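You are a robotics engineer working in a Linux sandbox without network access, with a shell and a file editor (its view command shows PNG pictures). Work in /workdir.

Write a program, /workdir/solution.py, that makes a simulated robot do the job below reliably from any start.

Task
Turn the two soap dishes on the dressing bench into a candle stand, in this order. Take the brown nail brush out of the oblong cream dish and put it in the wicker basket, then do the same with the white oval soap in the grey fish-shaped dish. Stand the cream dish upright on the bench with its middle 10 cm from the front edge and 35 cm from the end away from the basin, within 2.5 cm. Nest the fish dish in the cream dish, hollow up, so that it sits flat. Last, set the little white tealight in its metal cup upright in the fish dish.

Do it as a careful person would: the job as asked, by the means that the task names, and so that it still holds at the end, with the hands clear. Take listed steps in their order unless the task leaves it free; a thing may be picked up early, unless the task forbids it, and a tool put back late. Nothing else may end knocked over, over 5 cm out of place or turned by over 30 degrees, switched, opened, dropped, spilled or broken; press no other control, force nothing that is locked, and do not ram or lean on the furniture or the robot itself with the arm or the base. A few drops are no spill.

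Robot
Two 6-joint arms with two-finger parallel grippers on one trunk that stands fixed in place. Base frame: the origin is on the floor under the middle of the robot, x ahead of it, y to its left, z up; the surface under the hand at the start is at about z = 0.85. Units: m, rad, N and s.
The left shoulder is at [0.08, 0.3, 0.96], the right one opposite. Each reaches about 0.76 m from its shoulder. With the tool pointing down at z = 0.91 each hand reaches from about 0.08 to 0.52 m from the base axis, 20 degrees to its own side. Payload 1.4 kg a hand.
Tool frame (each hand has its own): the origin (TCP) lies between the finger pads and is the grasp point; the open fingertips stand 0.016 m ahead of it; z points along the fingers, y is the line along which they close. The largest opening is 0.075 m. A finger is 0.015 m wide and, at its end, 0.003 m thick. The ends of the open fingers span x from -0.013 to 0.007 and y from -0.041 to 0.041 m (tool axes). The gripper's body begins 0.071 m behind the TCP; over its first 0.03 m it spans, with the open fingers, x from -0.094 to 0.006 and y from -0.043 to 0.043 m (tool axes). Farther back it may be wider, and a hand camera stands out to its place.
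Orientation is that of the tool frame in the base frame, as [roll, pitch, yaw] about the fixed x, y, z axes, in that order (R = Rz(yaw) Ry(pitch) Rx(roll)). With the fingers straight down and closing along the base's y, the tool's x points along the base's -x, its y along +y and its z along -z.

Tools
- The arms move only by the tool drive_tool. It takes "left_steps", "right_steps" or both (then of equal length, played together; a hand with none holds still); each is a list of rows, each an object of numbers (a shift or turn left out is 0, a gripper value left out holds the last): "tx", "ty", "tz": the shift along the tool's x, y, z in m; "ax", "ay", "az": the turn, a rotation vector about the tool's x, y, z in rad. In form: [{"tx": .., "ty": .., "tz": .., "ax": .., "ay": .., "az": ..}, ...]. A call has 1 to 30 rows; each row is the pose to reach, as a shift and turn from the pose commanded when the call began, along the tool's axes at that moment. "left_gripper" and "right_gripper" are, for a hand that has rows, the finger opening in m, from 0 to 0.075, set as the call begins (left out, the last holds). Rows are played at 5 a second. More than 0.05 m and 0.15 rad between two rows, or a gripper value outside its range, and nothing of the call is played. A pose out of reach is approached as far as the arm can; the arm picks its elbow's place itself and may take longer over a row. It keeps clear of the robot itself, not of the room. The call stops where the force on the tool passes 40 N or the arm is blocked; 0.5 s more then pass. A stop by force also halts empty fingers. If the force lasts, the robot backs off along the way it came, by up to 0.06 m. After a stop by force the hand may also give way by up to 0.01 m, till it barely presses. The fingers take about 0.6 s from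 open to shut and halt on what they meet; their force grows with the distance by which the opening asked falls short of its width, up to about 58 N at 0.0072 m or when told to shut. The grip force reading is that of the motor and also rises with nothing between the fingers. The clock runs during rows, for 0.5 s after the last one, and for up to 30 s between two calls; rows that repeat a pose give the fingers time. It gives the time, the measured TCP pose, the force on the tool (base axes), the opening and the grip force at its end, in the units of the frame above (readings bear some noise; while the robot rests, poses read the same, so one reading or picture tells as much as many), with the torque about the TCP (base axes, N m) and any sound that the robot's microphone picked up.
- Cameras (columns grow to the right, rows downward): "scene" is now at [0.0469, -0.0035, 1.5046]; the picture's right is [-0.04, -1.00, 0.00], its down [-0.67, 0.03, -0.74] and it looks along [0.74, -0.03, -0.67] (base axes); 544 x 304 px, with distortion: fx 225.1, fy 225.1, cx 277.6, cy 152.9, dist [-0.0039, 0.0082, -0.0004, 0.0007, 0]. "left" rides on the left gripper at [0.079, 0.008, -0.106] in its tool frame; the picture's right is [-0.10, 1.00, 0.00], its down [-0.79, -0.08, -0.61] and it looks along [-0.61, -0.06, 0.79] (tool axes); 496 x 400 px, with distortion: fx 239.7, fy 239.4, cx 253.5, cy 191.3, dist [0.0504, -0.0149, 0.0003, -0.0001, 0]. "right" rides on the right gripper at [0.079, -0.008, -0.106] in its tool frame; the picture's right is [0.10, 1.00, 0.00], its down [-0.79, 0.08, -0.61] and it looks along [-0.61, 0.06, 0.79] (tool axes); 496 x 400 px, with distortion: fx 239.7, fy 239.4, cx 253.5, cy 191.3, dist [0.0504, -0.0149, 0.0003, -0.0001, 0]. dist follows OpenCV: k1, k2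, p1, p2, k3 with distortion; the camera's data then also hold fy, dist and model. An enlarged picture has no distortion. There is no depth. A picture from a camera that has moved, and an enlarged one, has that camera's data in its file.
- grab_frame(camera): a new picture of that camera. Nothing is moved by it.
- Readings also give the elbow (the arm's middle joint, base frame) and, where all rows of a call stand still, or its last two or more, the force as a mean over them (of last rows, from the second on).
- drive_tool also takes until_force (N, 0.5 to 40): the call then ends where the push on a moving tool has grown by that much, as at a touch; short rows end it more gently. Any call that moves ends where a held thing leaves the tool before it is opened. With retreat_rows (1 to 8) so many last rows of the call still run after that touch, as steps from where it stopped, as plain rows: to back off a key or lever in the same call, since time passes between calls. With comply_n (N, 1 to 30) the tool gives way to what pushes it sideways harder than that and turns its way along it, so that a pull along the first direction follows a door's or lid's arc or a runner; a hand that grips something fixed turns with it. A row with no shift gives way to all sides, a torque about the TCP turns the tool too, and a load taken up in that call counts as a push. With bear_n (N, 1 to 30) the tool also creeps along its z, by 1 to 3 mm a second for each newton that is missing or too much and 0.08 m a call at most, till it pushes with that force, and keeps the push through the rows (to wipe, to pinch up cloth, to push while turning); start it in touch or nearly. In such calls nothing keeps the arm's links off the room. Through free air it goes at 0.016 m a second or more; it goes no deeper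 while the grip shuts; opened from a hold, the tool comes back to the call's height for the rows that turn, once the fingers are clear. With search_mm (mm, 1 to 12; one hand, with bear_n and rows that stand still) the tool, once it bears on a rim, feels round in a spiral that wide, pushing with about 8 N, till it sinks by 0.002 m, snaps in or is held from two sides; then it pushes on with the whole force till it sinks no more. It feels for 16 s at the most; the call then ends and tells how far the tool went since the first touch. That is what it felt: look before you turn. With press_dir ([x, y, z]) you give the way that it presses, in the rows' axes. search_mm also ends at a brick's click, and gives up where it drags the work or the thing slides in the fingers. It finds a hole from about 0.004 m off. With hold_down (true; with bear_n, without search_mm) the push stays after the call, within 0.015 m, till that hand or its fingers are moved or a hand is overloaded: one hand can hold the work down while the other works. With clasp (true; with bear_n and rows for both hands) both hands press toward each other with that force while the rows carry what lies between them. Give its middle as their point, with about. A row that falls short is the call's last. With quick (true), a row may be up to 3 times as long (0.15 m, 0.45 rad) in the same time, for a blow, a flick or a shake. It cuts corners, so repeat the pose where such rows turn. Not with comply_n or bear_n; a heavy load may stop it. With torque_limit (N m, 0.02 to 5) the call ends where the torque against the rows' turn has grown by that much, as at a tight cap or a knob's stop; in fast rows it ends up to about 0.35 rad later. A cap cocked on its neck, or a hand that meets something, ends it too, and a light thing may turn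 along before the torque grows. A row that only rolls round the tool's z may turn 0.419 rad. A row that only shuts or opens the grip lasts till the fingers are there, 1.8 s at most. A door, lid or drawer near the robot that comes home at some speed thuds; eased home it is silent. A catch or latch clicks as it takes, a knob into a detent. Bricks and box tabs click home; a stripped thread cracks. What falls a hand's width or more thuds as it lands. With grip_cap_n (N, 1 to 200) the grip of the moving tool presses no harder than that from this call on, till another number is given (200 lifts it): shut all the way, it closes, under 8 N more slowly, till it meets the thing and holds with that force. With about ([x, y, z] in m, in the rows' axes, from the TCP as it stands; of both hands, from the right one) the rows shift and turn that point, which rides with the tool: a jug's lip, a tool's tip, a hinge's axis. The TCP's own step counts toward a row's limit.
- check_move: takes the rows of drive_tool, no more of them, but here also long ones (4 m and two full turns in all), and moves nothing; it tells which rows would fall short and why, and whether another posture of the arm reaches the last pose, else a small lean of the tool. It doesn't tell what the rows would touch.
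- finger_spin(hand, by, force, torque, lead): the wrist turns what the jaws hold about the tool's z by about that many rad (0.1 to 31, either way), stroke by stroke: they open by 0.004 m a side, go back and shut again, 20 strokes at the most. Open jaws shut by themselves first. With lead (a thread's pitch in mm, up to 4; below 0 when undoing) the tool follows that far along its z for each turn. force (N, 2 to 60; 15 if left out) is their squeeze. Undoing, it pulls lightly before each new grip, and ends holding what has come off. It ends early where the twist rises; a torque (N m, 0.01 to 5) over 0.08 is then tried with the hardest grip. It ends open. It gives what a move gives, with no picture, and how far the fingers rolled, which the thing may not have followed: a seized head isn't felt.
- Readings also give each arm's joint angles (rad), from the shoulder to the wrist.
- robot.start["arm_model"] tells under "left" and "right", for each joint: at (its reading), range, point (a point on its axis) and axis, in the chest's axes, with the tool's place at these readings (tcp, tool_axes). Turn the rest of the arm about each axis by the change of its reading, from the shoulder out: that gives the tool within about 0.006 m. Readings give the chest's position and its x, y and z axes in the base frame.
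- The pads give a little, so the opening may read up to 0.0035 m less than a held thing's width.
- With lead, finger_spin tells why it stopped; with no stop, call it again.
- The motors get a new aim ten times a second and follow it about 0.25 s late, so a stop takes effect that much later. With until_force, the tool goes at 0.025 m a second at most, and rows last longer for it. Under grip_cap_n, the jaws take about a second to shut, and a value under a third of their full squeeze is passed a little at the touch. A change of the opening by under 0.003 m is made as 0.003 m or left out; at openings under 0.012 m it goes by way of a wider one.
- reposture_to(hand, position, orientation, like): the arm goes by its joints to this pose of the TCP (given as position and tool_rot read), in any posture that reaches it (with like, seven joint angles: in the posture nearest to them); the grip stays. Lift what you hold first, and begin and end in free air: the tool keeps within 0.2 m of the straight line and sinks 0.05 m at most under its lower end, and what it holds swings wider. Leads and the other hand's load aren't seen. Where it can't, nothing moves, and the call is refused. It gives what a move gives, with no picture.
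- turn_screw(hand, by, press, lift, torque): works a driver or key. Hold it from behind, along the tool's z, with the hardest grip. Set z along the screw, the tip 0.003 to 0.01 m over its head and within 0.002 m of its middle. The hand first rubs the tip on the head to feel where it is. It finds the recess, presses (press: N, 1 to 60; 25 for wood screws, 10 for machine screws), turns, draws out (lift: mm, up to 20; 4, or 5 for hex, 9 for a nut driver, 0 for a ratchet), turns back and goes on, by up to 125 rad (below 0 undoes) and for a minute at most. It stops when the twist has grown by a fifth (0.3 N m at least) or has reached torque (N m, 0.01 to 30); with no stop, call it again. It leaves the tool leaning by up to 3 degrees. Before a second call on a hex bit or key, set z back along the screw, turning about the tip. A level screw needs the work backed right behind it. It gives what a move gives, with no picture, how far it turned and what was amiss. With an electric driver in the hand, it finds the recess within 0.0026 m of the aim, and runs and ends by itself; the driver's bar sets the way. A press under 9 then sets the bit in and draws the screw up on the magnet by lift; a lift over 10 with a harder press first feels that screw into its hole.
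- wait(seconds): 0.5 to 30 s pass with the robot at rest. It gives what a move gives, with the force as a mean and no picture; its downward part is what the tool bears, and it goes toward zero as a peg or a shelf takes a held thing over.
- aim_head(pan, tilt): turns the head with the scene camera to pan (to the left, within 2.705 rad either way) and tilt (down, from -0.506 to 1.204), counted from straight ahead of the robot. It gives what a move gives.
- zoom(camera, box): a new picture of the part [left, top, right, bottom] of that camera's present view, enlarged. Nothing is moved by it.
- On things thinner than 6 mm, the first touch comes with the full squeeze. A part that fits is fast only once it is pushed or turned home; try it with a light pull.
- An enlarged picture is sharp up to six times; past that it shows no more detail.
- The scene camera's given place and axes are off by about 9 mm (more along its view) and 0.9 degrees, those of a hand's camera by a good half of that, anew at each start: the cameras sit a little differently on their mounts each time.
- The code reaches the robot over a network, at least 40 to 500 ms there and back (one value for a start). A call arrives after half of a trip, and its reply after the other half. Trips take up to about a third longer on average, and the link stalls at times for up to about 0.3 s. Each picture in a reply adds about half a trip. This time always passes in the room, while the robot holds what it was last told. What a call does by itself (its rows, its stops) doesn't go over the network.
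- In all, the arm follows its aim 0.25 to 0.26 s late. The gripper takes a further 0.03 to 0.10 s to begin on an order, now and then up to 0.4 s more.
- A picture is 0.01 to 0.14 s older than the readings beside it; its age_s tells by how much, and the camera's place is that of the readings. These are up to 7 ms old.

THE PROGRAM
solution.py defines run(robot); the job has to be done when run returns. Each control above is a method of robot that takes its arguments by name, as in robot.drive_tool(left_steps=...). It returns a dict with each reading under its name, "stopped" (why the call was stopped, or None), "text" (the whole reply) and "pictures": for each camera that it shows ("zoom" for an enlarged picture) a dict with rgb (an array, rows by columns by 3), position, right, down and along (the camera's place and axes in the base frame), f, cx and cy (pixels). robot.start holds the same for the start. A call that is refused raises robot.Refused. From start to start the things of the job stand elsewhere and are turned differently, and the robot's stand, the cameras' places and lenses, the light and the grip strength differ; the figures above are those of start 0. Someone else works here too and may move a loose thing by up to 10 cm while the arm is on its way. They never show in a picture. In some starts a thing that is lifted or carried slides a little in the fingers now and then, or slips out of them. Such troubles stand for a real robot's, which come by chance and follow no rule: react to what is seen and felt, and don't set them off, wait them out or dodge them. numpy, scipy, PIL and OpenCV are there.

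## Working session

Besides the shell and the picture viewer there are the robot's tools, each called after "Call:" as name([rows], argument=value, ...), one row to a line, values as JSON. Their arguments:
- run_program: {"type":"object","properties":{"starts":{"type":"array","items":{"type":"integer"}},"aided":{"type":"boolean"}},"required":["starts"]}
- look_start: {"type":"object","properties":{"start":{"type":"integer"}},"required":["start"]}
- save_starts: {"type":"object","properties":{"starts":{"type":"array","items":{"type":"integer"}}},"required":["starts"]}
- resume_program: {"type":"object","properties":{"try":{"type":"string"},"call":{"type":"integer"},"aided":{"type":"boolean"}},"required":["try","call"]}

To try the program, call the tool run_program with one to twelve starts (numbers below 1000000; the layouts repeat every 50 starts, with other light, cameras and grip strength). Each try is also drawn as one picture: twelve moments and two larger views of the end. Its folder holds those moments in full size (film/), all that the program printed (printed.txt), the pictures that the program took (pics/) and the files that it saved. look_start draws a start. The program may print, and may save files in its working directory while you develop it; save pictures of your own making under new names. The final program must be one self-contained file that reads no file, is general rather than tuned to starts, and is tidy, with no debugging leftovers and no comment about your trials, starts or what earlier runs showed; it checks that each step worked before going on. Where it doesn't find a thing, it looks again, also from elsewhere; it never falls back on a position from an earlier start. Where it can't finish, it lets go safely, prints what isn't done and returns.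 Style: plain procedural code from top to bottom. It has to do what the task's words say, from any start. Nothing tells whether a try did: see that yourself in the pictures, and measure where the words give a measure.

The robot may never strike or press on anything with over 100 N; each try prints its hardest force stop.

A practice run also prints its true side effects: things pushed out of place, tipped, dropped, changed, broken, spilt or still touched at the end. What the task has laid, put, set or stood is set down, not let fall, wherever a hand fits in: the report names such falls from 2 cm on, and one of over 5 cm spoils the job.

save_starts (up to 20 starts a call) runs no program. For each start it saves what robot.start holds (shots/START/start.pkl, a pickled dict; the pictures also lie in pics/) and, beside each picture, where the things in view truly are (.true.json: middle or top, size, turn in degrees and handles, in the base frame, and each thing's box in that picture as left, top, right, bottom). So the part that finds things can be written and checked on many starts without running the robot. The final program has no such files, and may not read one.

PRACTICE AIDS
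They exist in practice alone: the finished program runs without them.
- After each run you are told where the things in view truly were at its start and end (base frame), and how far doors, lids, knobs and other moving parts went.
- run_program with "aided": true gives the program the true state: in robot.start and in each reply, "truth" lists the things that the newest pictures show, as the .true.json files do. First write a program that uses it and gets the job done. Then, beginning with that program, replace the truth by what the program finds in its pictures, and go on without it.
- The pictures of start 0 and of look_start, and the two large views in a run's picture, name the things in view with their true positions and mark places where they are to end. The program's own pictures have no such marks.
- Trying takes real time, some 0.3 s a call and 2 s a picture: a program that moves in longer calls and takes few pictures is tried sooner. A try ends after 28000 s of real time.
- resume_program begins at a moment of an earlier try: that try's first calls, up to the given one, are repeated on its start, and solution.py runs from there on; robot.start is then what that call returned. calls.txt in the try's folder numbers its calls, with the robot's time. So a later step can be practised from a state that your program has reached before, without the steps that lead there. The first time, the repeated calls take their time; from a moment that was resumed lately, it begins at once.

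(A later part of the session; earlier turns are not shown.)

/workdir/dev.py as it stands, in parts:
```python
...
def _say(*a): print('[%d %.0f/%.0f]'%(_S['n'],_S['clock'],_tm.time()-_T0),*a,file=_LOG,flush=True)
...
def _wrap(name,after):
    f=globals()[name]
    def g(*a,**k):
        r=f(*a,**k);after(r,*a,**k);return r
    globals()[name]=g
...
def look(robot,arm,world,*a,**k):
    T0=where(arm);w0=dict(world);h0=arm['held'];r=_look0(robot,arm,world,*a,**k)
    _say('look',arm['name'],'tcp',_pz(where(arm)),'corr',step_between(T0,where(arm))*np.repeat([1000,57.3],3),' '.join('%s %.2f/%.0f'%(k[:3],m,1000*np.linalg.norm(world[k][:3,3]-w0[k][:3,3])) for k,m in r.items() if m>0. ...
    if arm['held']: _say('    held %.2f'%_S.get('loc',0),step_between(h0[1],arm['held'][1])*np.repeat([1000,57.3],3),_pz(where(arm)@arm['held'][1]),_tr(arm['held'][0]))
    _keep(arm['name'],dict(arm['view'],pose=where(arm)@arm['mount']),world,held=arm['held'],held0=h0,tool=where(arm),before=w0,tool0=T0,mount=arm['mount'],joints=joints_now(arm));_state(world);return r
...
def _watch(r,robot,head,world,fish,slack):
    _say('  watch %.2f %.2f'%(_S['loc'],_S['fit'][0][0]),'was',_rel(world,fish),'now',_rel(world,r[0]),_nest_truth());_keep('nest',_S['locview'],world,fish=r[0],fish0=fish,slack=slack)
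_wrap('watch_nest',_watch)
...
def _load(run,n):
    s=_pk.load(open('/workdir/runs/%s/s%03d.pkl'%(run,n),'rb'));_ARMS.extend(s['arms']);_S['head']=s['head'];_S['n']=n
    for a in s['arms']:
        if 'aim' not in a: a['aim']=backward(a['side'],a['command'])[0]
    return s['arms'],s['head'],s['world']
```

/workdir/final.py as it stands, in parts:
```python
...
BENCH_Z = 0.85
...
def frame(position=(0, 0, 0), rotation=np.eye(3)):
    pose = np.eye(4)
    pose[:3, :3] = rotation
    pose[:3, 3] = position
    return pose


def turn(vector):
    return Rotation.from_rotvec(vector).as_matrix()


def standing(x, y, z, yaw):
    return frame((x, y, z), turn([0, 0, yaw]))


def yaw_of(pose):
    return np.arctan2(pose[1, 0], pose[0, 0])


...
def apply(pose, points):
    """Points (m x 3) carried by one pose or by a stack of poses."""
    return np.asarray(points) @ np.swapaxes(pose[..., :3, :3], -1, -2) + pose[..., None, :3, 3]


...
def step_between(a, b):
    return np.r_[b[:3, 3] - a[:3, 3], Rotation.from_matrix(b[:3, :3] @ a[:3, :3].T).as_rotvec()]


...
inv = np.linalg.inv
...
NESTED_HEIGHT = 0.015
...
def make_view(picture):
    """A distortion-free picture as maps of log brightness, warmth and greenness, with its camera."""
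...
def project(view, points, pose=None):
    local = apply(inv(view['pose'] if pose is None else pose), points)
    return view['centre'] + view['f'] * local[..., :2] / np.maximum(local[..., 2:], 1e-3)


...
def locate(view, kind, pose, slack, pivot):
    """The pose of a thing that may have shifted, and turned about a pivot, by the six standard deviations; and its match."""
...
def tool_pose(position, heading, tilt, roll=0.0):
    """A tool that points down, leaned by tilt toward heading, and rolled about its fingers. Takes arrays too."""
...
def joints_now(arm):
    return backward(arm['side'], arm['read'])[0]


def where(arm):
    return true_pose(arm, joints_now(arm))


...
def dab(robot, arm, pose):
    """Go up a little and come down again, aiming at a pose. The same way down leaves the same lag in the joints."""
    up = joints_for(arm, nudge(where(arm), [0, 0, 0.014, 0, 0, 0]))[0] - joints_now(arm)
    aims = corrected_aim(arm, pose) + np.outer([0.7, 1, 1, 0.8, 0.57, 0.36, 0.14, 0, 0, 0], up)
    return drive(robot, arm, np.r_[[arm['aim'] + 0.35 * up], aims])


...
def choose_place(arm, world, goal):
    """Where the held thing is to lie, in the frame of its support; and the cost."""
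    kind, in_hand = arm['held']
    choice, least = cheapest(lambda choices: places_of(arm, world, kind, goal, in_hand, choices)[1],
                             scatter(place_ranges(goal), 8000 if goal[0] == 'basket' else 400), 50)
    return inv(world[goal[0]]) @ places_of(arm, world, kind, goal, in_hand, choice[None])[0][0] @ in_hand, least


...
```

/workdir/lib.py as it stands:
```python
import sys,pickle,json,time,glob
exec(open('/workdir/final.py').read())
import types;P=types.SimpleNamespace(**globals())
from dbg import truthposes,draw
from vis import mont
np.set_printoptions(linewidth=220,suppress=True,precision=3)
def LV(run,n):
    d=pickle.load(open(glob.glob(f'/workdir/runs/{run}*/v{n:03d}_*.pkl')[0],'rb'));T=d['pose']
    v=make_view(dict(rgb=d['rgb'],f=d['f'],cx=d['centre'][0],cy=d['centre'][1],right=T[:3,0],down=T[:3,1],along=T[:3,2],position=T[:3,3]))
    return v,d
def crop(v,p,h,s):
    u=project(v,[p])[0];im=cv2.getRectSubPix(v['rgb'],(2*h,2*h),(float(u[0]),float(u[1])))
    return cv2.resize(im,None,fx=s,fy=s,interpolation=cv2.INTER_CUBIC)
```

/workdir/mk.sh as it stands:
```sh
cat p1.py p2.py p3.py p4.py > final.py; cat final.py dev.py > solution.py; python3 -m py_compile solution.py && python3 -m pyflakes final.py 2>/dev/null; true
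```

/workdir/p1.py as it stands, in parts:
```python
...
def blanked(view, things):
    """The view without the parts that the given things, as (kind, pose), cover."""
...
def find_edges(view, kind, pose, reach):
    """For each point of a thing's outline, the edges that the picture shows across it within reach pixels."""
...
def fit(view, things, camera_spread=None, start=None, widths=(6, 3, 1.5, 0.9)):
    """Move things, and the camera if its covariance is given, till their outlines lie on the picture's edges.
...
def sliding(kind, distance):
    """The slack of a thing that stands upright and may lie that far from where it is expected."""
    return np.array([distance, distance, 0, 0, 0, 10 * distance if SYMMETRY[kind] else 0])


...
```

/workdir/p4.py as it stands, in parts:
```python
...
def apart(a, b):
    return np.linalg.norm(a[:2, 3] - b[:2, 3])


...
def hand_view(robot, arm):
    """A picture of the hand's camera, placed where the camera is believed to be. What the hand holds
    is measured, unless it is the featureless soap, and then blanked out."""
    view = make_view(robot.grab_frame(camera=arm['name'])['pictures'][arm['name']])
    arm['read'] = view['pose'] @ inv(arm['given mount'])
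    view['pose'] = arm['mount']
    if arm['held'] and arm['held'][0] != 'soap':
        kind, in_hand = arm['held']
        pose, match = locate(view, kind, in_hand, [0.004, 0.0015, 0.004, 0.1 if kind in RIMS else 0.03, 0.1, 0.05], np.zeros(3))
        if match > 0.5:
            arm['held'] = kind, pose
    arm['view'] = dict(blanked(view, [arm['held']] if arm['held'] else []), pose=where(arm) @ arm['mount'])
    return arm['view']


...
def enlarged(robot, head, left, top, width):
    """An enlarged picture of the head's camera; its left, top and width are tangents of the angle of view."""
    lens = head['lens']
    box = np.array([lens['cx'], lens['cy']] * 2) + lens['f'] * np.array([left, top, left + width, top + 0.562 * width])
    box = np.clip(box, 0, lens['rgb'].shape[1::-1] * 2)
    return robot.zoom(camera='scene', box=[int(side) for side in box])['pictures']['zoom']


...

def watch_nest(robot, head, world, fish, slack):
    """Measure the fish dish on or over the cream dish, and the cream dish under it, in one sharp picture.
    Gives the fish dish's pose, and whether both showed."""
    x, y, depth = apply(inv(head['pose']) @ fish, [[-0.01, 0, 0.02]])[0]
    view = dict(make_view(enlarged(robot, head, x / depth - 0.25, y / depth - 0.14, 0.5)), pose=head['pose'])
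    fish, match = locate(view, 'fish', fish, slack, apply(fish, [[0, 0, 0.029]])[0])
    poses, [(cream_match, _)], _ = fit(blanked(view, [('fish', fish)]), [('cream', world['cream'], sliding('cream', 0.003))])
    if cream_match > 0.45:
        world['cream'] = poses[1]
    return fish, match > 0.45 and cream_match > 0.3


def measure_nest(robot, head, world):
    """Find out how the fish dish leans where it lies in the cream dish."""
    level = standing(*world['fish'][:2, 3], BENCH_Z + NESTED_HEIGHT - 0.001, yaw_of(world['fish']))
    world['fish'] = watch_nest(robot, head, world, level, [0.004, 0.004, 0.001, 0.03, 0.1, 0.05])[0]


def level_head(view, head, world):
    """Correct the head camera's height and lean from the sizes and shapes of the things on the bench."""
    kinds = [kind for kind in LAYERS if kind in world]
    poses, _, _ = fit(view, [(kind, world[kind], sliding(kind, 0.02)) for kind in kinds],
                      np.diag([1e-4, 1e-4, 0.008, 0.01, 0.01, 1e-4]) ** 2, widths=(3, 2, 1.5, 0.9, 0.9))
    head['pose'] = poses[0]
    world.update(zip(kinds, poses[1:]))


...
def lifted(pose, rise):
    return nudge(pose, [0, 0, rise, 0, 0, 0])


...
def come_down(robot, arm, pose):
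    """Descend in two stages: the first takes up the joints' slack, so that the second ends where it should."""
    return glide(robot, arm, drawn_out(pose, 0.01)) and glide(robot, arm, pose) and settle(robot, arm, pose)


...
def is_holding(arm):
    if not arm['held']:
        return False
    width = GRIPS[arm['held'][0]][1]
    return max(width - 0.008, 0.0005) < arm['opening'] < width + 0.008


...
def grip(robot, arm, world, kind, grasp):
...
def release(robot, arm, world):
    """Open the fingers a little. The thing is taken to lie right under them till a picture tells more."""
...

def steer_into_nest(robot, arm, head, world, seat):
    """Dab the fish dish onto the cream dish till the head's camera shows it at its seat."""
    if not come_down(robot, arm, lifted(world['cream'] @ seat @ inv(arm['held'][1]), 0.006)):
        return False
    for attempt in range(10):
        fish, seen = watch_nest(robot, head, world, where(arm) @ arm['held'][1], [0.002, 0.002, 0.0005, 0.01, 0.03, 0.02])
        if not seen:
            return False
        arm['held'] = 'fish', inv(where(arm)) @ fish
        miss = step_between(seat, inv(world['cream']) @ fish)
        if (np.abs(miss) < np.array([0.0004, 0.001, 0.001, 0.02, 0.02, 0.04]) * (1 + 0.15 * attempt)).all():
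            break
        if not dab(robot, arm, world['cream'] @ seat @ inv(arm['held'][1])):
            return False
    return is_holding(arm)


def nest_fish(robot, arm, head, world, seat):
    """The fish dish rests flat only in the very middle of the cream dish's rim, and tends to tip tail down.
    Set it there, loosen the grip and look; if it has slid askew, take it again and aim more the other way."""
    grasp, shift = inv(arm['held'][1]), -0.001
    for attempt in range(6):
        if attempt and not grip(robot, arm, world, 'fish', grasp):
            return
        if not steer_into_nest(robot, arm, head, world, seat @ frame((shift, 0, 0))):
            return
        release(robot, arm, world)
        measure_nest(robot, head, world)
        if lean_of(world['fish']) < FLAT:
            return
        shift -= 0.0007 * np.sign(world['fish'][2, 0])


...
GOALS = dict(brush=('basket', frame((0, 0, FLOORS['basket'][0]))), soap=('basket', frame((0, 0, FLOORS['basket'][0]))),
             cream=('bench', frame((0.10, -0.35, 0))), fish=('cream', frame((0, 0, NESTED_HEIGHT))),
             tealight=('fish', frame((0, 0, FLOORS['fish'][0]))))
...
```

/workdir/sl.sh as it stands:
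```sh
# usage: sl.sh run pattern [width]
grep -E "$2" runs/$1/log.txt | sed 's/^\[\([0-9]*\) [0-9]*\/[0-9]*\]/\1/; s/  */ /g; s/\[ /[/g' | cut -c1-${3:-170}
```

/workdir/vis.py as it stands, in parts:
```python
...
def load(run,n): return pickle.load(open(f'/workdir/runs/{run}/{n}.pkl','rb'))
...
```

```bash
cd /workdir; sh sl.sh 019_start0 '.' 150 | sed 's/was.*now//' | cut -c1-110
```

```text
138 SHIFT -0.001
141 down left True (490.2 93.3 903.0 y177 l160.8) miss [-0.4 -0.8 0.4 -0.3 0.1 -0.2] lag [-0.3 -2.6 11.6] F [6
142 watch 0.73 0.88  [-3.6 -2.8 21.6] [-0.1 0.8 -0.9] true [-3. -2. 22.] t0 y-1.0
144 watch 0.71 0.81  [-3.3 -2.1 17.1] [0.3 0.9 -1.1] true [-2. -2. 17.] t0 y-1.0
146 watch 0.73 0.91  [-0.8 -0.3 20.2] [0.3 0.8 -0.9] true [0. 0. 21.] t0 y0.0
148 watch 0.71 0.90  [-1.5 -0.2 15.2] [0.3 0.8 -0.6] true [-2. 0. 16.] t1 y0.0
149 RELEASE 0.0175
150 watch 0.75 0.94  [-4.9 -0.4 12.4] [-0.4 4.7 -0. ] true [-5. 0. 13.] t5 y0.0
152 down left True (489.3 94.8 894.0 y178 l160.6) miss [0.8 0.7 1.2 -0. 0.4 -0. ] lag [0.1 0.8 -2.5] F [-5.3, 
153 shut 0.0035 36.3
153 PICK fish True 0.0035
153 SHIFT -0.002
156 down left True (489.6 95.3 903.0 y178 l160.8) miss [-0.1 1. -1.2 0.5 -0.1 -0.2] lag [0.5 -3.5 14. ] F [4.9
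157 watch 0.69 0.90  [-3.2 0.7 19.4] [0.7 0.7 -0.8] true [-1. 1. 17.] t0 y0.0
159 watch 0.76 0.93  [-2.4 0.5 17.8] [0.8 0.4 -0.3] true [-1. 1. 16.] t0 y1.0
161 watch 0.74 0.89  [-1.7 0.1 17. ] [0.9 0.5 -0.5] true [0. 0. 15.] t0 y1.0
163 watch 0.72 0.92  [-1.9 0. 17.7] [1.1 1.1 -0.5] true [1. 0. 16.] t0 y1.0
165 watch 0.75 0.90  [-2.3 -0.7 17.4] [0.5 0.8 -0.4] true [-1. -1. 16.] t1 y1.0
167 watch 0.77 0.87  [-1.6 -0.7 16.3] [0.5 0.9 -0.7] true [-1. -1. 15.] t1 y1.0
168 RELEASE 0.0175
169 watch 0.73 0.88  [-0.4 -0.6 14.4] [0.6 0.9 -0.6] true [-1. -1. 15.] t1 y1.0
171 down left True (491.4 93.9 896.8 y178 l161.4) miss [-1. 1.1 0.5 -0.2 -0. 0.1] lag [0.5 -0.3 -4.8] F [3.0, 
172 shut 0.0035 35.7
172 PICK fish True 0.0035
172 SHIFT 0
177 down left True (490.8 94.8 903.0 y179 l160.8) miss [0.4 0.5 1.7 0.5 0.1 -0.1] lag [-0.4 -3.5 6.4] F [-2.7,
178 watch 0.72 0.92  [-0.5 -0.1 22.4] [0.6 0.6 -0.2] true [1. 0. 21.] t0 y1.0
180 watch 0.71 0.87  [-0.7 -0.8 17.3] [0.6 0.7 -0.3] true [0. -1. 16.] t0 y1.0
182 watch 0.72 0.90  [-0.6 -1.4 17.2] [0.6 0.8 -0.1] true [1. -2. 16.] t1 y1.0
184 watch 0.73 0.90  [-0.7 -1.1 17. ] [0.6 0.5 -0.2] true [0. -1. 16.] t1 y1.0
186 watch 0.74 0.84  [-1.3 -0.2 16.1] [0.1 0.6 -0.2] true [-1. 0. 15.] t1 y1.0
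188 watch 0.72 0.91  [0. -1.1 17. ] [-0.5 0. -0.1] true [1. -1. 16.] t2 y1.0
190 watch 0.73 0.90  [0.9 1. 16.8] [0.1 0. 0.1] true [2. 1. 16.] t1 y1.0
192 watch 0.72 0.91  [-0.6 1. 16.6] [-0.1 0.6 0.4] true [1. 1. 16.] t1 y1.0
193 RELEASE 0.0175
194 watch 0.73 0.92  [6.3 -0. 13. ] [0.4 -4.6 0.3] true [7. 0. 13.] t6 y1.0
196 down left True (495.0 94.6 895.0 y178 l159.8) miss [-0.4 0.2 -0.5 0.3 0.3 -0. ] lag [2.6 -1.1 7.2] F [0.7,
197 shut 0.0035 35.9
197 PICK fish True 0.0035
197 SHIFT -0.003
200 down left True (488.5 94.9 903.0 y178 l160.8) miss [1.3 0.3 1.2 0.3 -0.4 -0.2] lag [-1.8 -5.2 -0.2] F [0.1
201 watch 0.74 0.90  [-4.2 -0.5 21.8] [0.8 -0.6 0.1] true [-1. 0. 17.] t2 y1.0
203 watch 0.76 0.87  [-2.1 -1.1 17.7] [-0.2 -0. 0.1] true [1. -2. 15.] t2 y1.0
205 watch 0.73 0.81  [-3.2 -2.4 16.8] [-1.1 1.9 -0.1] true [-1. -3. 15.] t3 y0.0
207 watch 0.77 0.90  [-2.7 -0.4 16.7] [-0.6 1.7 -0.8] true [-1. -1. 15.] t3 y-1.0
209 watch 0.76 0.90  [-4.7 -0.2 15.7] [-1. 3. -1.5] true [-3. -1. 14.] t4 y-1.0
211 watch 0.75 0.87  [-4. -0.7 15.8] [-0.2 3. -1.9] true [-2. -1. 14.] t3 y-1.0
213 watch 0.75 0.92  [-5.1 0.6 14.8] [0.1 4.2 -1.9] true [-4. 0. 13.] t4 y-1.0
215 watch 0.75 0.89  [-5.3 0.6 15.2] [0.2 4. -1.5] true [-4. 0. 13.] t4 y-1.0
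217 watch 0.76 0.89  [-5.8 0.3 14.9] [0.3 4.5 -1.9] true [-4. 0. 13.] t4 y-1.0
219 watch 0.74 0.87  [-5.9 0.8 14.9] [0.5 4.6 -2.3] true [-4. 0. 13.] t4 y-1.0
221 RELEASE 0.0175
222 watch 0.72 0.88  [-4.3 -0.1 12.5] [0.3 4.3 -2. ] true [-5. 0. 13.] t4 y-1.0
224 down left True (487.7 94.2 894.7 y177 l161.3) miss [0.2 0.5 2. 0.3 0.2 -0.1] lag [0. 1.1 -4.1] F [-8.3, 1.
225 shut 0.0035 35.2
225 PICK fish True 0.0035
225 SHIFT -0.001
228 down left True (487.1 94.8 903.0 y179 l160.8) miss [0.5 0.6 0.6 0.1 -0.4 0.5] lag [-0. -3.1 13.8] F [3.4, 
229 watch 0.68 0.90  [3.7 1.8 21.8] [0. -0.2 0.1] true [1. 2. 25.] t1 y2.0
231 watch 0.69 0.91  [-1.1 1. 19. ] [0.5 0.5 -0.4] true [-4. 1. 23.] t0 y1.0
233 watch 0.69 0.89  [-0.5 1.1 19.9] [0.7 0.7 0.3] true [-3. 1. 24.] t0 y1.0
235 watch 0.68 0.91  [1.4 0.6 16.4] [0.7 -0.6 0.5] true [-2. 0. 20.] t0 y1.0
237 watch 0.70 0.79  [-1.4 -1.9 16.4] [0.4 -0.8 0.6] true [-1. -3. 18.] t2 y1.0
239 watch 0.70 0.85  [-1.7 -1.3 16.3] [0.8 -0.8 0.7] true [-2. -2. 18.] t2 y1.0
240 RELEASE 0.0175
241 watch 0.76 0.88  [-5.1 -1.7 12.2] [-1.7 4.8 1.2] true [-5. -2. 13.] t6 y1.0
243 down left True (484.2 93.9 892.9 y-179 l159.3) miss [-0.3 0.9 1. -0.1 0.4 -0. ] lag [0.6 -0.8 -3.1] F [-6.
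244 shut 0.0035 35.8
244 PICK fish True 0.0035
244 SHIFT -0.002
248 down left True (485.7 94.8 903.0 y180 l160.8) miss [-0.2 0.8 2.2 0.3 -0.6 -0.2] lag [0.8 -5.7 14. ] F [1.3
249 watch 0.70 0.86  [-2.1 0.5 23.1] [0.6 -0. -0.5] true [-1. 1. 22.] t1 y0.0
251 watch 0.70 0.85  [-1.6 -0.8 23.1] [1. 0.3 -0.8] true [-1. -1. 23.] t1 y0.0
253 watch 0.71 0.82  [-2.1 -1.2 16.6] [1.2 0.6 -0.4] true [-1. -1. 16.] t0 y0.0
255 watch 0.69 0.79  [-2.3 -0.5 16.1] [1.6 0.7 0.1] true [-2. -1. 16.] t0 y0.0
256 RELEASE 0.0175
257 watch 0.76 0.85  [-5. -1.3 12.3] [0. 5. -0.7] true [-5. -1. 13.] t5 y0.0
259 down left True (486.0 93.9 894.3 y180 l161.0) miss [0.2 0.2 0.4 -0.2 0.2 -0. ] lag [-0.4 0.2 -1.7] F [1.7,
260 shut 0.0035 35.6
260 PICK fish True 0.0035
260 SHIFT 0.001
263 down left True (488.7 95.3 903.0 y-180 l160.8) miss [-0.3 1.3 0.2 0.2 -0.3 -0.2] lag [1.3 -4.4 13.3] F [8.
264 watch 0.71 0.86  [0.8 2.5 21.2] [0.5 0.1 0.2] true [1. 2. 21.] t0 y1.0
266 watch 0.73 0.89  [5. 0.2 26. ] [0.5 -1. -0. ] true [4. 0. 27.] t1 y1.0
268 watch 0.72 0.86  [0.4 0.2 14.6] [0.7 -0. 0.3] true [0. 0. 15.] t0 y1.0
270 watch 0.69 0.86  [1. -0.6 15.2] [0.7 0.3 0.6] true [1. -2. 16.] t1 y1.0
271 RELEASE 0.0175
272 watch 0.72 0.85  [5.1 -0.8 13. ] [1.3 -3.8 0.4] true [6. -2. 13.] t6 y1.0
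274 down left True (490.5 93.0 895.8 y-180 l161.0) miss [-0.2 1.3 0.1 -0.1 0.2 -0.1] lag [-0.1 -2.1 6.1] F [6.
275 shut 0.0035 35.3
275 PICK fish True 0.0035
275 SHIFT -0.0015
281 down left True (486.4 94.5 903.0 y180 l160.8) miss [-1.9 0.3 -0.5 -0. 0.8 -0.2] lag [0.4 -4.3 14.7] F [-1.
282 watch 0.70 0.84  [-3.8 -1.1 20.4] [0.4 0.4 0.3] true [-1. -1. 19.] t1 y1.0
284 watch 0.72 0.85  [-1. -1.8 21.9] [0.4 -0.4 0.1] true [1. -2. 21.] t2 y1.0
286 watch 0.72 0.90  [-0.8 -0.4 16.9] [0.9 0. 0.4] true [1. -1. 16.] t1 y1.0
288 watch 0.73 0.86  [-0.9 -0.1 15.5] [0.7 0. 0.9] true [1. -1. 15.] t2 y1.0
290 watch 0.72 0.88  [-0.4 0.6 17.4] [1. -0.3 0.5] true [1. -1. 17.] t2 y0.0
292 watch 0.75 0.92  [-0.6 0.2 15.3] [0.7 0. 0.2] true [1. -1. 15.] t2 y0.0
294 watch 0.73 0.87  [-0.8 0.5 15.4] [0.6 0.2 0.4] true [0. -1. 15.] t2 y0.0
295 RELEASE 0.0175
296 watch 0.71 0.86  [4.4 -0.4 13.4] [0.8 -3.3 0.2] true [6. -1. 13.] t6 y0.0
300 down left True (489.2 93.7 895.9 y180 l160.7) miss [0.2 -0.1 1.7 -0.2 -0.1 0.1] lag [-0.4 -1.7 4. ] F [2.8
301 shut 0.0035 39.3
301 PICK fish True 0.0035
301 SHIFT -0.0005
304 down left True (486.3 94.5 903.0 y180 l160.8) miss [1.5 0.5 1.2 0. -0.2 -0.2] lag [-0.8 -4. 1.5] F [1.6, -
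305 watch 0.73 0.86  [-0.9 -2.2 22. ] [0.3 -0.7 -0. ] true [1. -2. 20.] t2 y0.0
307 watch 0.71 0.81  [-0.3 -2.4 16.9] [0.3 -0.5 -0.3] true [1. -2. 15.] t2 y0.0
309 watch 0.73 0.92  [-0.8 0. 17. ] [0.3 0.2 0.9] true [2. 0. 15.] t2 y1.0
311 watch 0.73 0.89  [-0.5 -0.2 16.4] [0.2 -0. 0.9] true [2. -1. 15.] t2 y1.0
312 RELEASE 0.0175
313 watch 0.70 0.87  [4.3 -0.7 13.4] [0.4 -3.4 0.9] true [6. -1. 13.] t6 y1.0
315 down left True (488.2 93.2 895.6 y-179 l160.3) miss [1.4 -0.9 0.3 0.2 -0.1 -0. ] lag [-0.4 -0.5 6.1] F [6.
316 shut 0.0035 35.8
316 PICK fish True 0.0035
316 SHIFT -0.0025
319 down left True (484.0 94.2 903.0 y180 l160.8) miss [0.7 0.5 -0.4 0.3 -0.1 -0.1] lag [-1.1 -4.8 1.5] F [-1.
320 watch 0.71 0.91  [-2.7 1.2 20.3] [0.7 -0.4 -0.4] true [-1. 1. 20.] t2 y1.0
322 watch 0.72 0.76  [-1.4 -3.4 17.3] [-0.6 -0.3 -0.1] true [0. -4. 17.] t2 y1.0
324 watch 0.73 0.80  [-2.5 -1.5 17.3] [-0.5 -0. 0.2] true [-2. -2. 17.] t2 y1.0
326 watch 0.72 0.90  [-3.1 -0.1 16.5] [-0.1 0.8 0.6] true [-2. -1. 17.] t2 y0.0
328 watch 0.72 0.91  [-0.7 1.5 15.9] [0.4 0.3 -0.1] true [-1. 1. 16.] t1 y0.0
330 watch 0.74 0.88  [-0.7 0.1 15.8] [-0.7 0.3 -0.2] true [-1. 0. 16.] t2 y0.0
332 watch 0.72 0.84  [-3.2 -0.7 15.8] [0.1 1.4 -0.6] true [-2. -1. 16.] t2 y0.0
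333 RELEASE 0.0175
334 watch 0.70 0.84  [-5.1 -1.8 12.1] [-1.3 4.9 -0.4] true [-6. -1. 13.] t5 y0.0
334 end 807s real
```

```bash
cd /workdir; cat > t23.py <<'E'
from lib import *
v,d=LV('017_start0',138);a=cv2.resize(v['rgb'][:300,60:460],None,fx=1.6,fy=1.6,interpolation=cv2.INTER_CUBIC)
v,d=LV('019_start0',167);b=crop(v,d['fish'][:3,3]+[0,0,0.02],120,2)
v,d=LV('019_start0',169);c=crop(v,d['fish'][:3,3]+[0,0,0.02],120,2)
v,d=LV('019_start0',194);e=crop(v,d['fish'][:3,3]+[0,0,0.02],120,2)
v,d=LV('019_start0',150);f=crop(v,d['fish'][:3,3]+[0,0,0.02],120,2)
top=np.hstack([a,c]);bot=np.hstack([e,f]);bot=np.pad(bot,((0,0),(0,top.shape[1]-bot.shape[1]),(0,0)))
cv2.imwrite('pics/n1.png',np.vstack([top,bot])[...,::-1])
E
python3 t23.py
```

```text
(no output)
```

View /workdir/pics/n1.png

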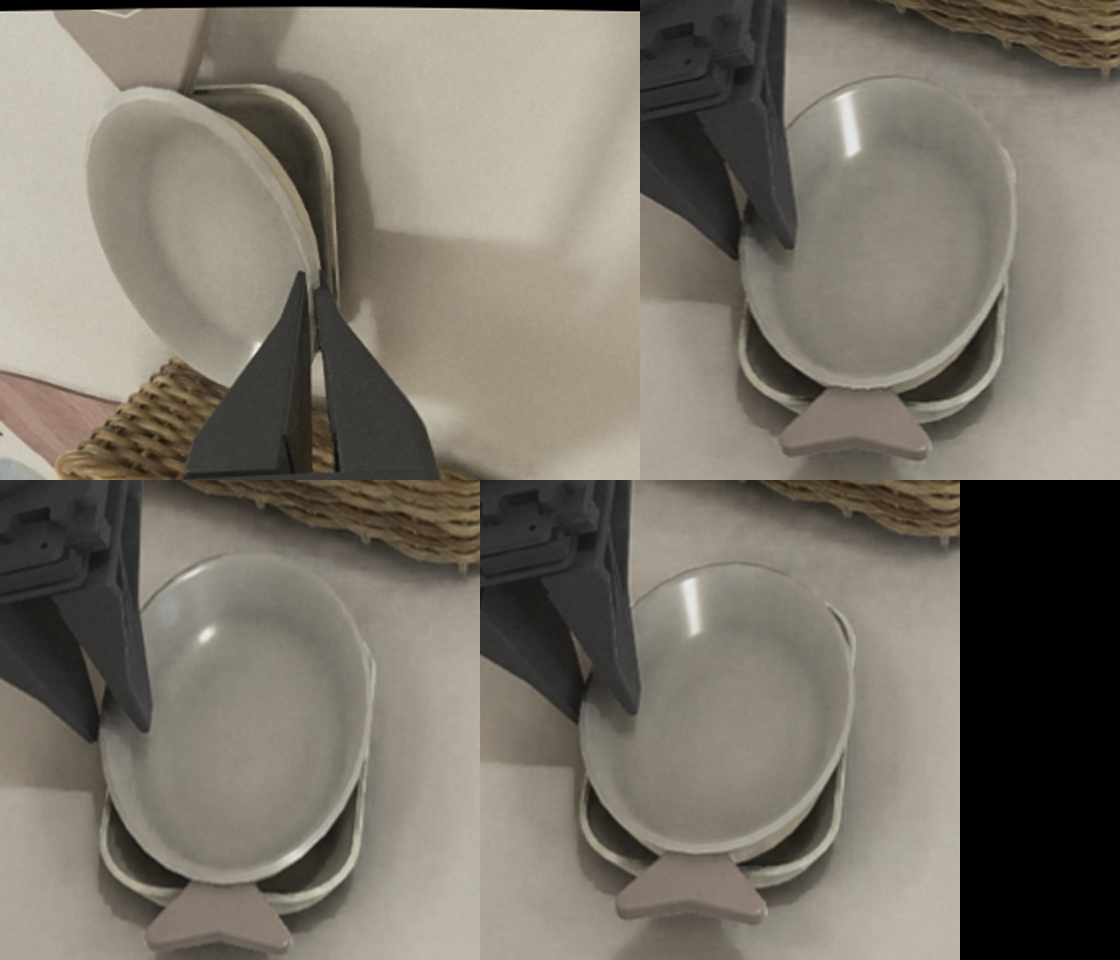

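```bash
cd /workdir; cat dbg.py | head -30; cat > t24.py <<'E'
from lib import *
ims=[]
for f in sorted(glob.glob('runs/017*/v*_left.pkl')):
    run,n=f.split('/')[1],int(f.split('/v')[1][:3])
    d=pickle.load(open(f,'rb'))
    if not d['held'] or d['held'][0]!='fish': continue
    F=d['tool']@d['held'][1];W=d['world']
    if apart(F,W['cream'])>0.01: continue
    v,d=LV(run,n)
    vb=blanked(v,[('fish',F)])
    poses,m,_=fit(vb,[('cream',W['cream'],sliding('cream',0.003))])
    T={(t['name'],'top' in t):t for t in d['truth']};f_,c_=T.get(('spa dish',True)),T.get(('soap dish',False))
    print(run,n,np.round(m[0],2),'before',(F[:3,3]-W['cream'][:3,3])*1000,'after',(F[:3,3]-poses[1][:3,3])*1000,'true',(np.array(f_['top'])-c_['centre'])*1000+[0,0,8] if f_ and c_ else None)
    im=cv2.resize(v['rgb'],None,fx=2,fy=2,interpolation=cv2.INTER_CUBIC)
    for k,P_,vv in (('cream',poses[1],vb),('fish',F,v)):
        e=find_edges(vv,k,P_,3);hit=(e['strength']*np.exp(-e['where']**2/2)).max(1)
        for p,s,h in zip(e['pixels'],e['seen'],hit):
            if s: cv2.circle(im,tuple(int(x) for x in p*2+0.5),1,(0,255,0) if h>0.4 else (255,0,0),-1)
    ims.append(im[20:420,200:600])
while len(ims)%4: ims.append(ims[0]*0)
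cv2.imwrite('pics/n2.png',np.vstack([np.hstack(ims[i:i+4]) for i in range(0,len(ims),4)])[...,::-1])
E
python3 t24.py
```

```text
from vis import load,mont
import json,pickle
def draw(P,view,things,cam=None,s=2,crop=None):
    cv2,np=P.cv2,P.np
    im=cv2.resize(view['rgb'],None,fx=s,fy=s,interpolation=cv2.INTER_CUBIC)
    cam=view['pose'] if cam is None else cam
    for k,T in things:
        e=P.find_edges(dict(view,pose=cam),k,T,3)
        h=(e['strength']*np.exp(-e['where']**2/2)).max(1)
        for u,a,sn in zip(e['pixels'],h,e['seen']):
            if np.abs(u).max()<3000: cv2.circle(im,(int((u[0]+.5)*s),int((u[1]+.5)*s)),1 if s>=2 else 0,((0,255,0) if a>0.4 else (255,0,0)) if sn else (0,0,255),-1)
    if crop is not None:
        u=P.project(view,[crop[0]],cam)[0]*s;h=crop[1]*s
        im=cv2.getRectSubPix(im,(int(2*h),int(2*h)),(float(u[0]),float(u[1])))
    return im
def truthposes(P,tl):
    np=P.np;tr={t['name']:t for t in tl if 'centre' in t and 'yaw' in t};o={}
    for k,n in dict(cream='soap dish',fish='fish soap dish',brush='worn nail brush',soap='guest soap',tealight='tealight',basket='guest basket').items():
        if n in tr:
            t=tr[n];y=np.radians(t['yaw'])+np.pi;c=t['centre']
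            o[k]=P.standing(c[0],c[1],t['foot_top_z'][0],y)
            if k=='fish': o[k]=o[k]@P.frame((0.011,0,0))
    for t in tl:
        if t['name']=='guest basket' and 'top' in t: o['basket']=P.standing(t['top'][0],t['top'][1],0.85,np.radians(t['yaw']))
    return o
017_start0 133 [0.51 0.26] before [-0.197  6.798 39.421] after [-0.24   6.876 39.421] true [-1.  5. 40.]
017_start0 138 [0.22 0.1 ] before [ 1.86   0.166 19.917] after [ 1.643  0.196 19.917] true [ 1. -1. 20.]
017_start0 185 [0.33 0.12] before [ 5.313  3.791 30.212] after [ 5.615  3.385 30.212] true [ 5.  2. 30.]
017_start0 188 [0.62 0.23] before [-2.839  0.837 39.157] after [-2.82   0.866 39.157] true [-3. -1. 39.]
017_start0 193 [0.23 0.08] before [ 0.064  0.213 16.759] after [ 0.464  0.32  16.759] true [ 1. -2. 16.]
017_start0 238 [0.34 0.14] before [ 5.705  3.192 32.321] after [ 5.963  3.215 32.321] true [ 6.  2. 31.]
017_start0 243 [0.6  0.37] before [ 3.837 -2.001 42.919] after [ 3.841 -2.019 42.919] true [ 4. -3. 43.]
017_start0 248 [0.55 0.23] before [-0.174  1.944 15.849] after [-0.011  2.25  15.849] true [ 0.  1. 15.]
017_start7 165 [0.71 0.24] before [-0.087  1.252 38.333] after [-0.086  1.25  38.333] true [ 0. -1. 36.]
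017_start7 170 [0.5  0.22] before [-0.991  0.975 20.246] after [-0.949  1.014 20.246] true [-2. -2. 19.]
017_start7 211 [0.52 0.23] before [ 5.315  3.045 24.393] after [ 5.152  2.745 24.393] true [ 5.  3. 24.]
017_start7 216 [0.72 0.24] before [-0.207  1.454 37.896] after [-0.179  1.512 37.896] true [-1.  0. 37.]
017_start7 221 [0.53 0.23] before [ 0.278  1.6   18.295] after [ 0.422  1.809 18.295] true [ 0.  0. 17.]
```

View /workdir/pics/n2.png

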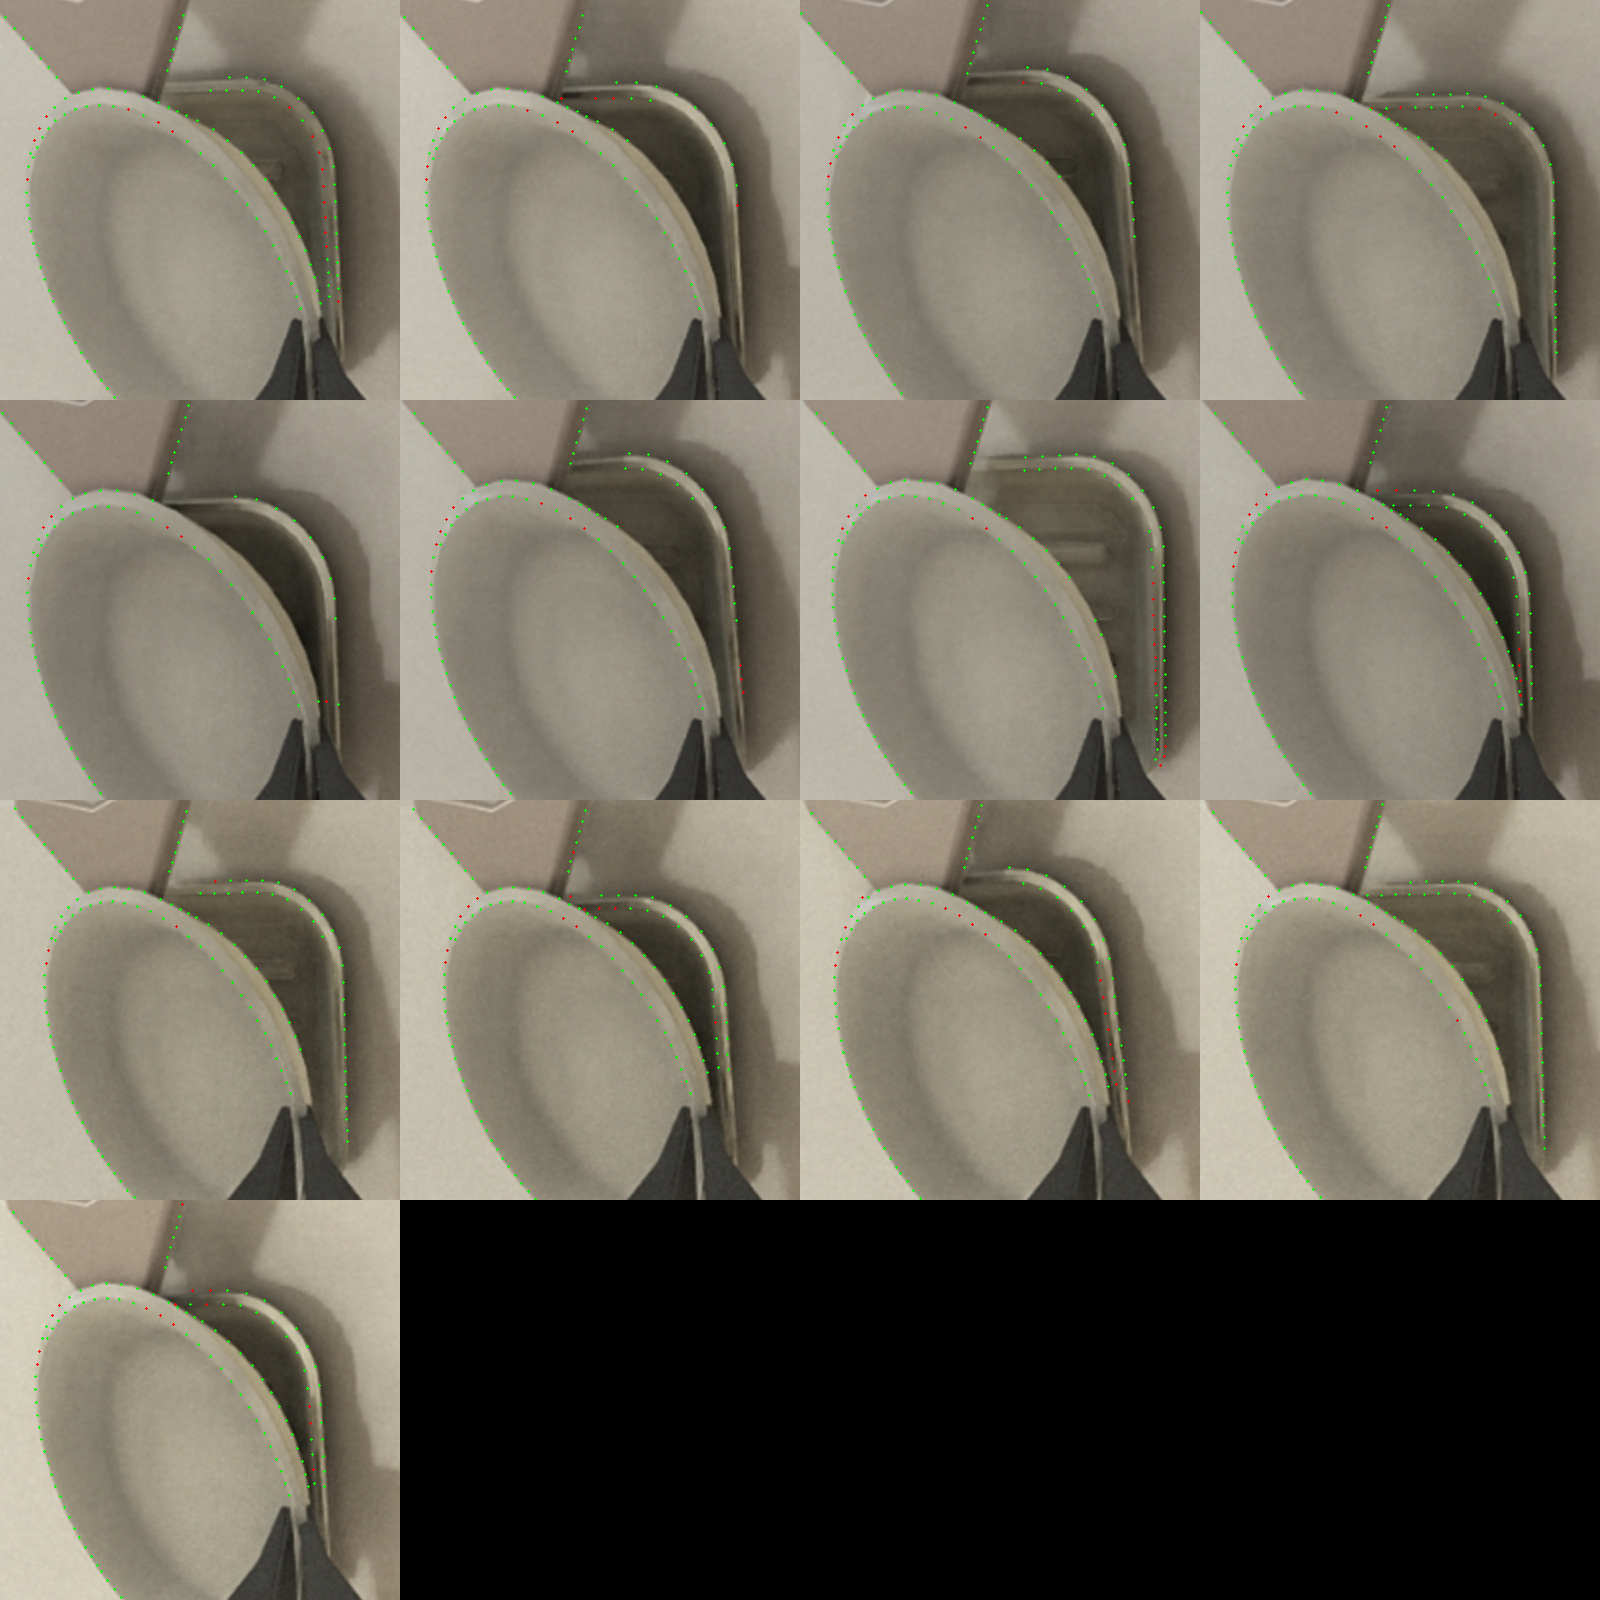

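```bash
cd /workdir; python3 - <<'E'
s=open('p4.py').read()
s=s.replace('''    view['pose'] = arm['mount']
    if arm['held'] and''','''    view['pose'] = arm['mount']
    view['free'][14:int(project(view, [[0, 0, 0.016]])[0, 1]) - 10, 16:-16] = 1
    if arm['held'] and''')
s=s.replace('''    """A picture of the hand's camera, placed where the camera is believed to be. What the hand holds
    is measured, unless it is the featureless soap, and then blanked out."""''','''    """A picture of the hand's camera, placed where the camera is believed to be. Nothing above the fingertips
    is the hand, however dark. What the hand holds is measured, unless it is the featureless soap, and blanked out."""''')
a=s.index('def watch_nest');b=s.index('def level_head')
s=s[:a]+'''def watch_nest(robot, head, world, fish, slack):
    """Measure the fish dish against the cream dish under it, in one sharp picture of the head's camera.
    Gives its pose, and whether both dishes showed."""
    x, y, depth = apply(inv(head['pose']) @ fish, [[-0.01, 0, 0.02]])[0]
    view = dict(make_view(enlarged(robot, head, x / depth - 0.25, y / depth - 0.14, 0.5)), pose=head['pose'])
    (_, cream), [(cream_match, _)], _ = fit(blanked(view, [('fish', fish)]), [('cream', world['cream'], sliding('cream', 0.003))])
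    view['pose'] = world['cream'] @ inv(cream) @ view['pose']
    fish, match = locate(view, 'fish', fish, slack, apply(fish, [[0, 0, 0.029]])[0])
    return fish, min(match, cream_match) > 0.45


def measure_nest(robot, head, world):
    """Find out how the fish dish leans where it lies in the cream dish."""
    level = standing(*world['fish'][:2, 3], BENCH_Z + NESTED_HEIGHT - 0.001, yaw_of(world['fish']))
    world['fish'] = watch_nest(robot, head, world, level, [0.004, 0.004, 0.001, 0.03, 0.1, 0.05])[0]


'''+s[b:]
a=s.index('def steer_into_nest');b=s.index('def nest_fish')
s=s[:a]+'''def steer_into_nest(robot, arm, head, world, seat):
    """Dab the fish dish onto the cream dish till it is at its seat. The hand's camera shows best how far it is off
    lengthwise, the head's how far sideways and in height."""
    if not come_down(robot, arm, lifted(world['cream'] @ seat @ inv(arm['held'][1]), 0.004)):
        return False
    for attempt in range(8):
        look(robot, arm, world)
        fish, seen = watch_nest(robot, head, world, where(arm) @ arm['held'][1], [0.0001, 0.002, 0.001, 0.01, 0.01, 0.02])
        if not seen:
            return False
        pose = world['cream'] @ seat @ inv(fish) @ where(arm)
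        tolerance = np.array([0.0003, 0.0011, 0.0013, 0.02, 0.025, 0.04]) * (1 + 0.15 * attempt)
        for dabs in range(4):
            if (np.abs(step_between(where(arm) @ arm['held'][1], pose @ arm['held'][1])) < tolerance).all():
                break
            if not dab(robot, arm, pose):
                return False
        if dabs == 0:
            break
    return is_holding(arm)


'''+s[b:]
open('p4.py','w').write(s)
s=open('dev.py').read()
s=s.replace("_say('  watch %.2f %.2f'%(_S['loc'],_S['fit'][0][0]),","_say('  watch %.2f'%_S['loc'],r[1],")
s=s.replace("_DR=[]","_wrap('dab',lambda r,robot,arm,pose:_say('   dab',step_between(pose@arm['held'][1],where(arm)@arm['held'][1])*np.repeat([1000,57.3],3)))\n_DR=[]")
open('dev.py','w').write(s)
E
sh mk.sh
cat > e2.py <<'E'
def _run0(robot):
    arms,head,world=_load('017_start0',138);arm=arms[0]
    seat=choose_place(arm,world,GOALS['fish'])[0];grasp=inv(arm['held'][1])@frame((0,0,0),turn([0,-0.2,0]))
    print(tool_pose(np.zeros(3),0,0)@frame((0,0,0),turn([0,-0.2,0])))
    for i,shift in enumerate((-0.0004,-0.0004,-0.0008,0,-0.0004,-0.0012,0.0003)):
        if i and not grip(robot,arm,world,'fish',grasp): return
        _say('SHIFT',shift,np.degrees(joints_now(arm)))
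        if not steer_into_nest(robot,arm,head,world,seat@frame((shift,0,0))): return
        release(robot,arm,world);measure_nest(robot,head,world)
E
cat final.py dev.py e2.py > solution.py; python3 -c "
from lib import *
print(tool_pose(np.zeros(3),0,0)@frame((0,0,0),turn([0,-0.2,0])))"
```

```text
[[-0.98   0.     0.199  0.   ]
 [ 0.     1.     0.     0.   ]
 [-0.199  0.    -0.98   0.   ]
 [ 0.     0.     0.     1.   ]]
```

Call:
resume_program(try="017_start0", call=138, aided=true)

```text
start 0: the program ran to its end; ended at 820 s after 251 calls; force stops 0; side effects: none; picture: runs/020_start0/film.png
truly, at the start (base frame, m): worn nail brush middle [0.51, -0.08, 0.876], turned 180.0 degrees; guest basket top [0.7, 0.06, 0.858], turned -90.0 degrees; guest soap middle [0.51, 0.2, 0.871], turned -180.0 degrees; soap dish middle [0.51, -0.08, 0.862], turned 180.0 degrees; dressing bench top top [0.79, -0.36, 0.85], turned -180.0 degrees; fish soap dish middle [0.499, 0.2, 0.865], turned 180.0 degrees; soap dish top [0.51, -0.08, 0.86], turned 180.0 degrees; tealight middle [0.523, -0.244, 0.858], turned 121.0 degrees; spa dish top [0.51, 0.2, 0.854], turned 180.0 degrees; bench top left drawer middle [0.624, 0.171, 0.634], slid to 0.0 (shut 0.0, open 0.43); guest basket middle [0.7, 0.06, 0.9], turned -90.0 degrees; comb middle [0.79, -0.49, 0.852], turned 174.0 degrees; face cloth middle [0.839, -0.266, 0.853], its own corners [[0.997, -0.111, 0.853], [0.695, -0.108, 0.853], [0.687, -0.412, 0.853], [0.989, -0.414, 0.853]], 100% lying open; linen cupboard left door middle [0.434, -0.205, 0.449], turned to 0.0 degrees (shut 0.0, open 100.0)
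truly, at the end (base frame, m): worn nail brush middle [0.741, 0.107, 0.871], turned 144.0 degrees; guest basket top [0.731, 0.056, 0.858], turned -113.0 degrees; guest soap middle [0.746, 0.029, 0.875], turned 110.0 degrees; soap dish middle [0.483, 0.061, 0.862], turned 171.0 degrees; dressing bench top top [0.79, -0.36, 0.85], turned -180.0 degrees; fish soap dish middle [0.477, 0.06, 0.877], turned 172.0 degrees; soap dish top [0.483, 0.061, 0.86], turned 171.0 degrees; tealight middle [0.523, -0.244, 0.858], turned 121.0 degrees; spa dish top [0.489, 0.058, 0.867], turned 172.0 degrees; guest basket middle [0.731, 0.056, 0.9], turned -113.0 degrees; bench top left drawer middle [0.624, 0.171, 0.634], slid to 0.0 (shut 0.0, open 0.43)
truly, parts that move: bench top left drawer slides from 0 (shut) to 430 (open) mm: 0 at the start, 0 to 0 on the way, 0 at the end; linen cupboard left door turns from 0 (shut) to 100 (open) degrees: 0 at the start, 0 to 0 on the way, 0 at the end
[[-1.   0.   0.2  0. ]
 [ 0.   1.   0.   0. ]
 [-0.2  0.  -1.   0. ]
 [ 0.   0.   0.   1. ]]
```

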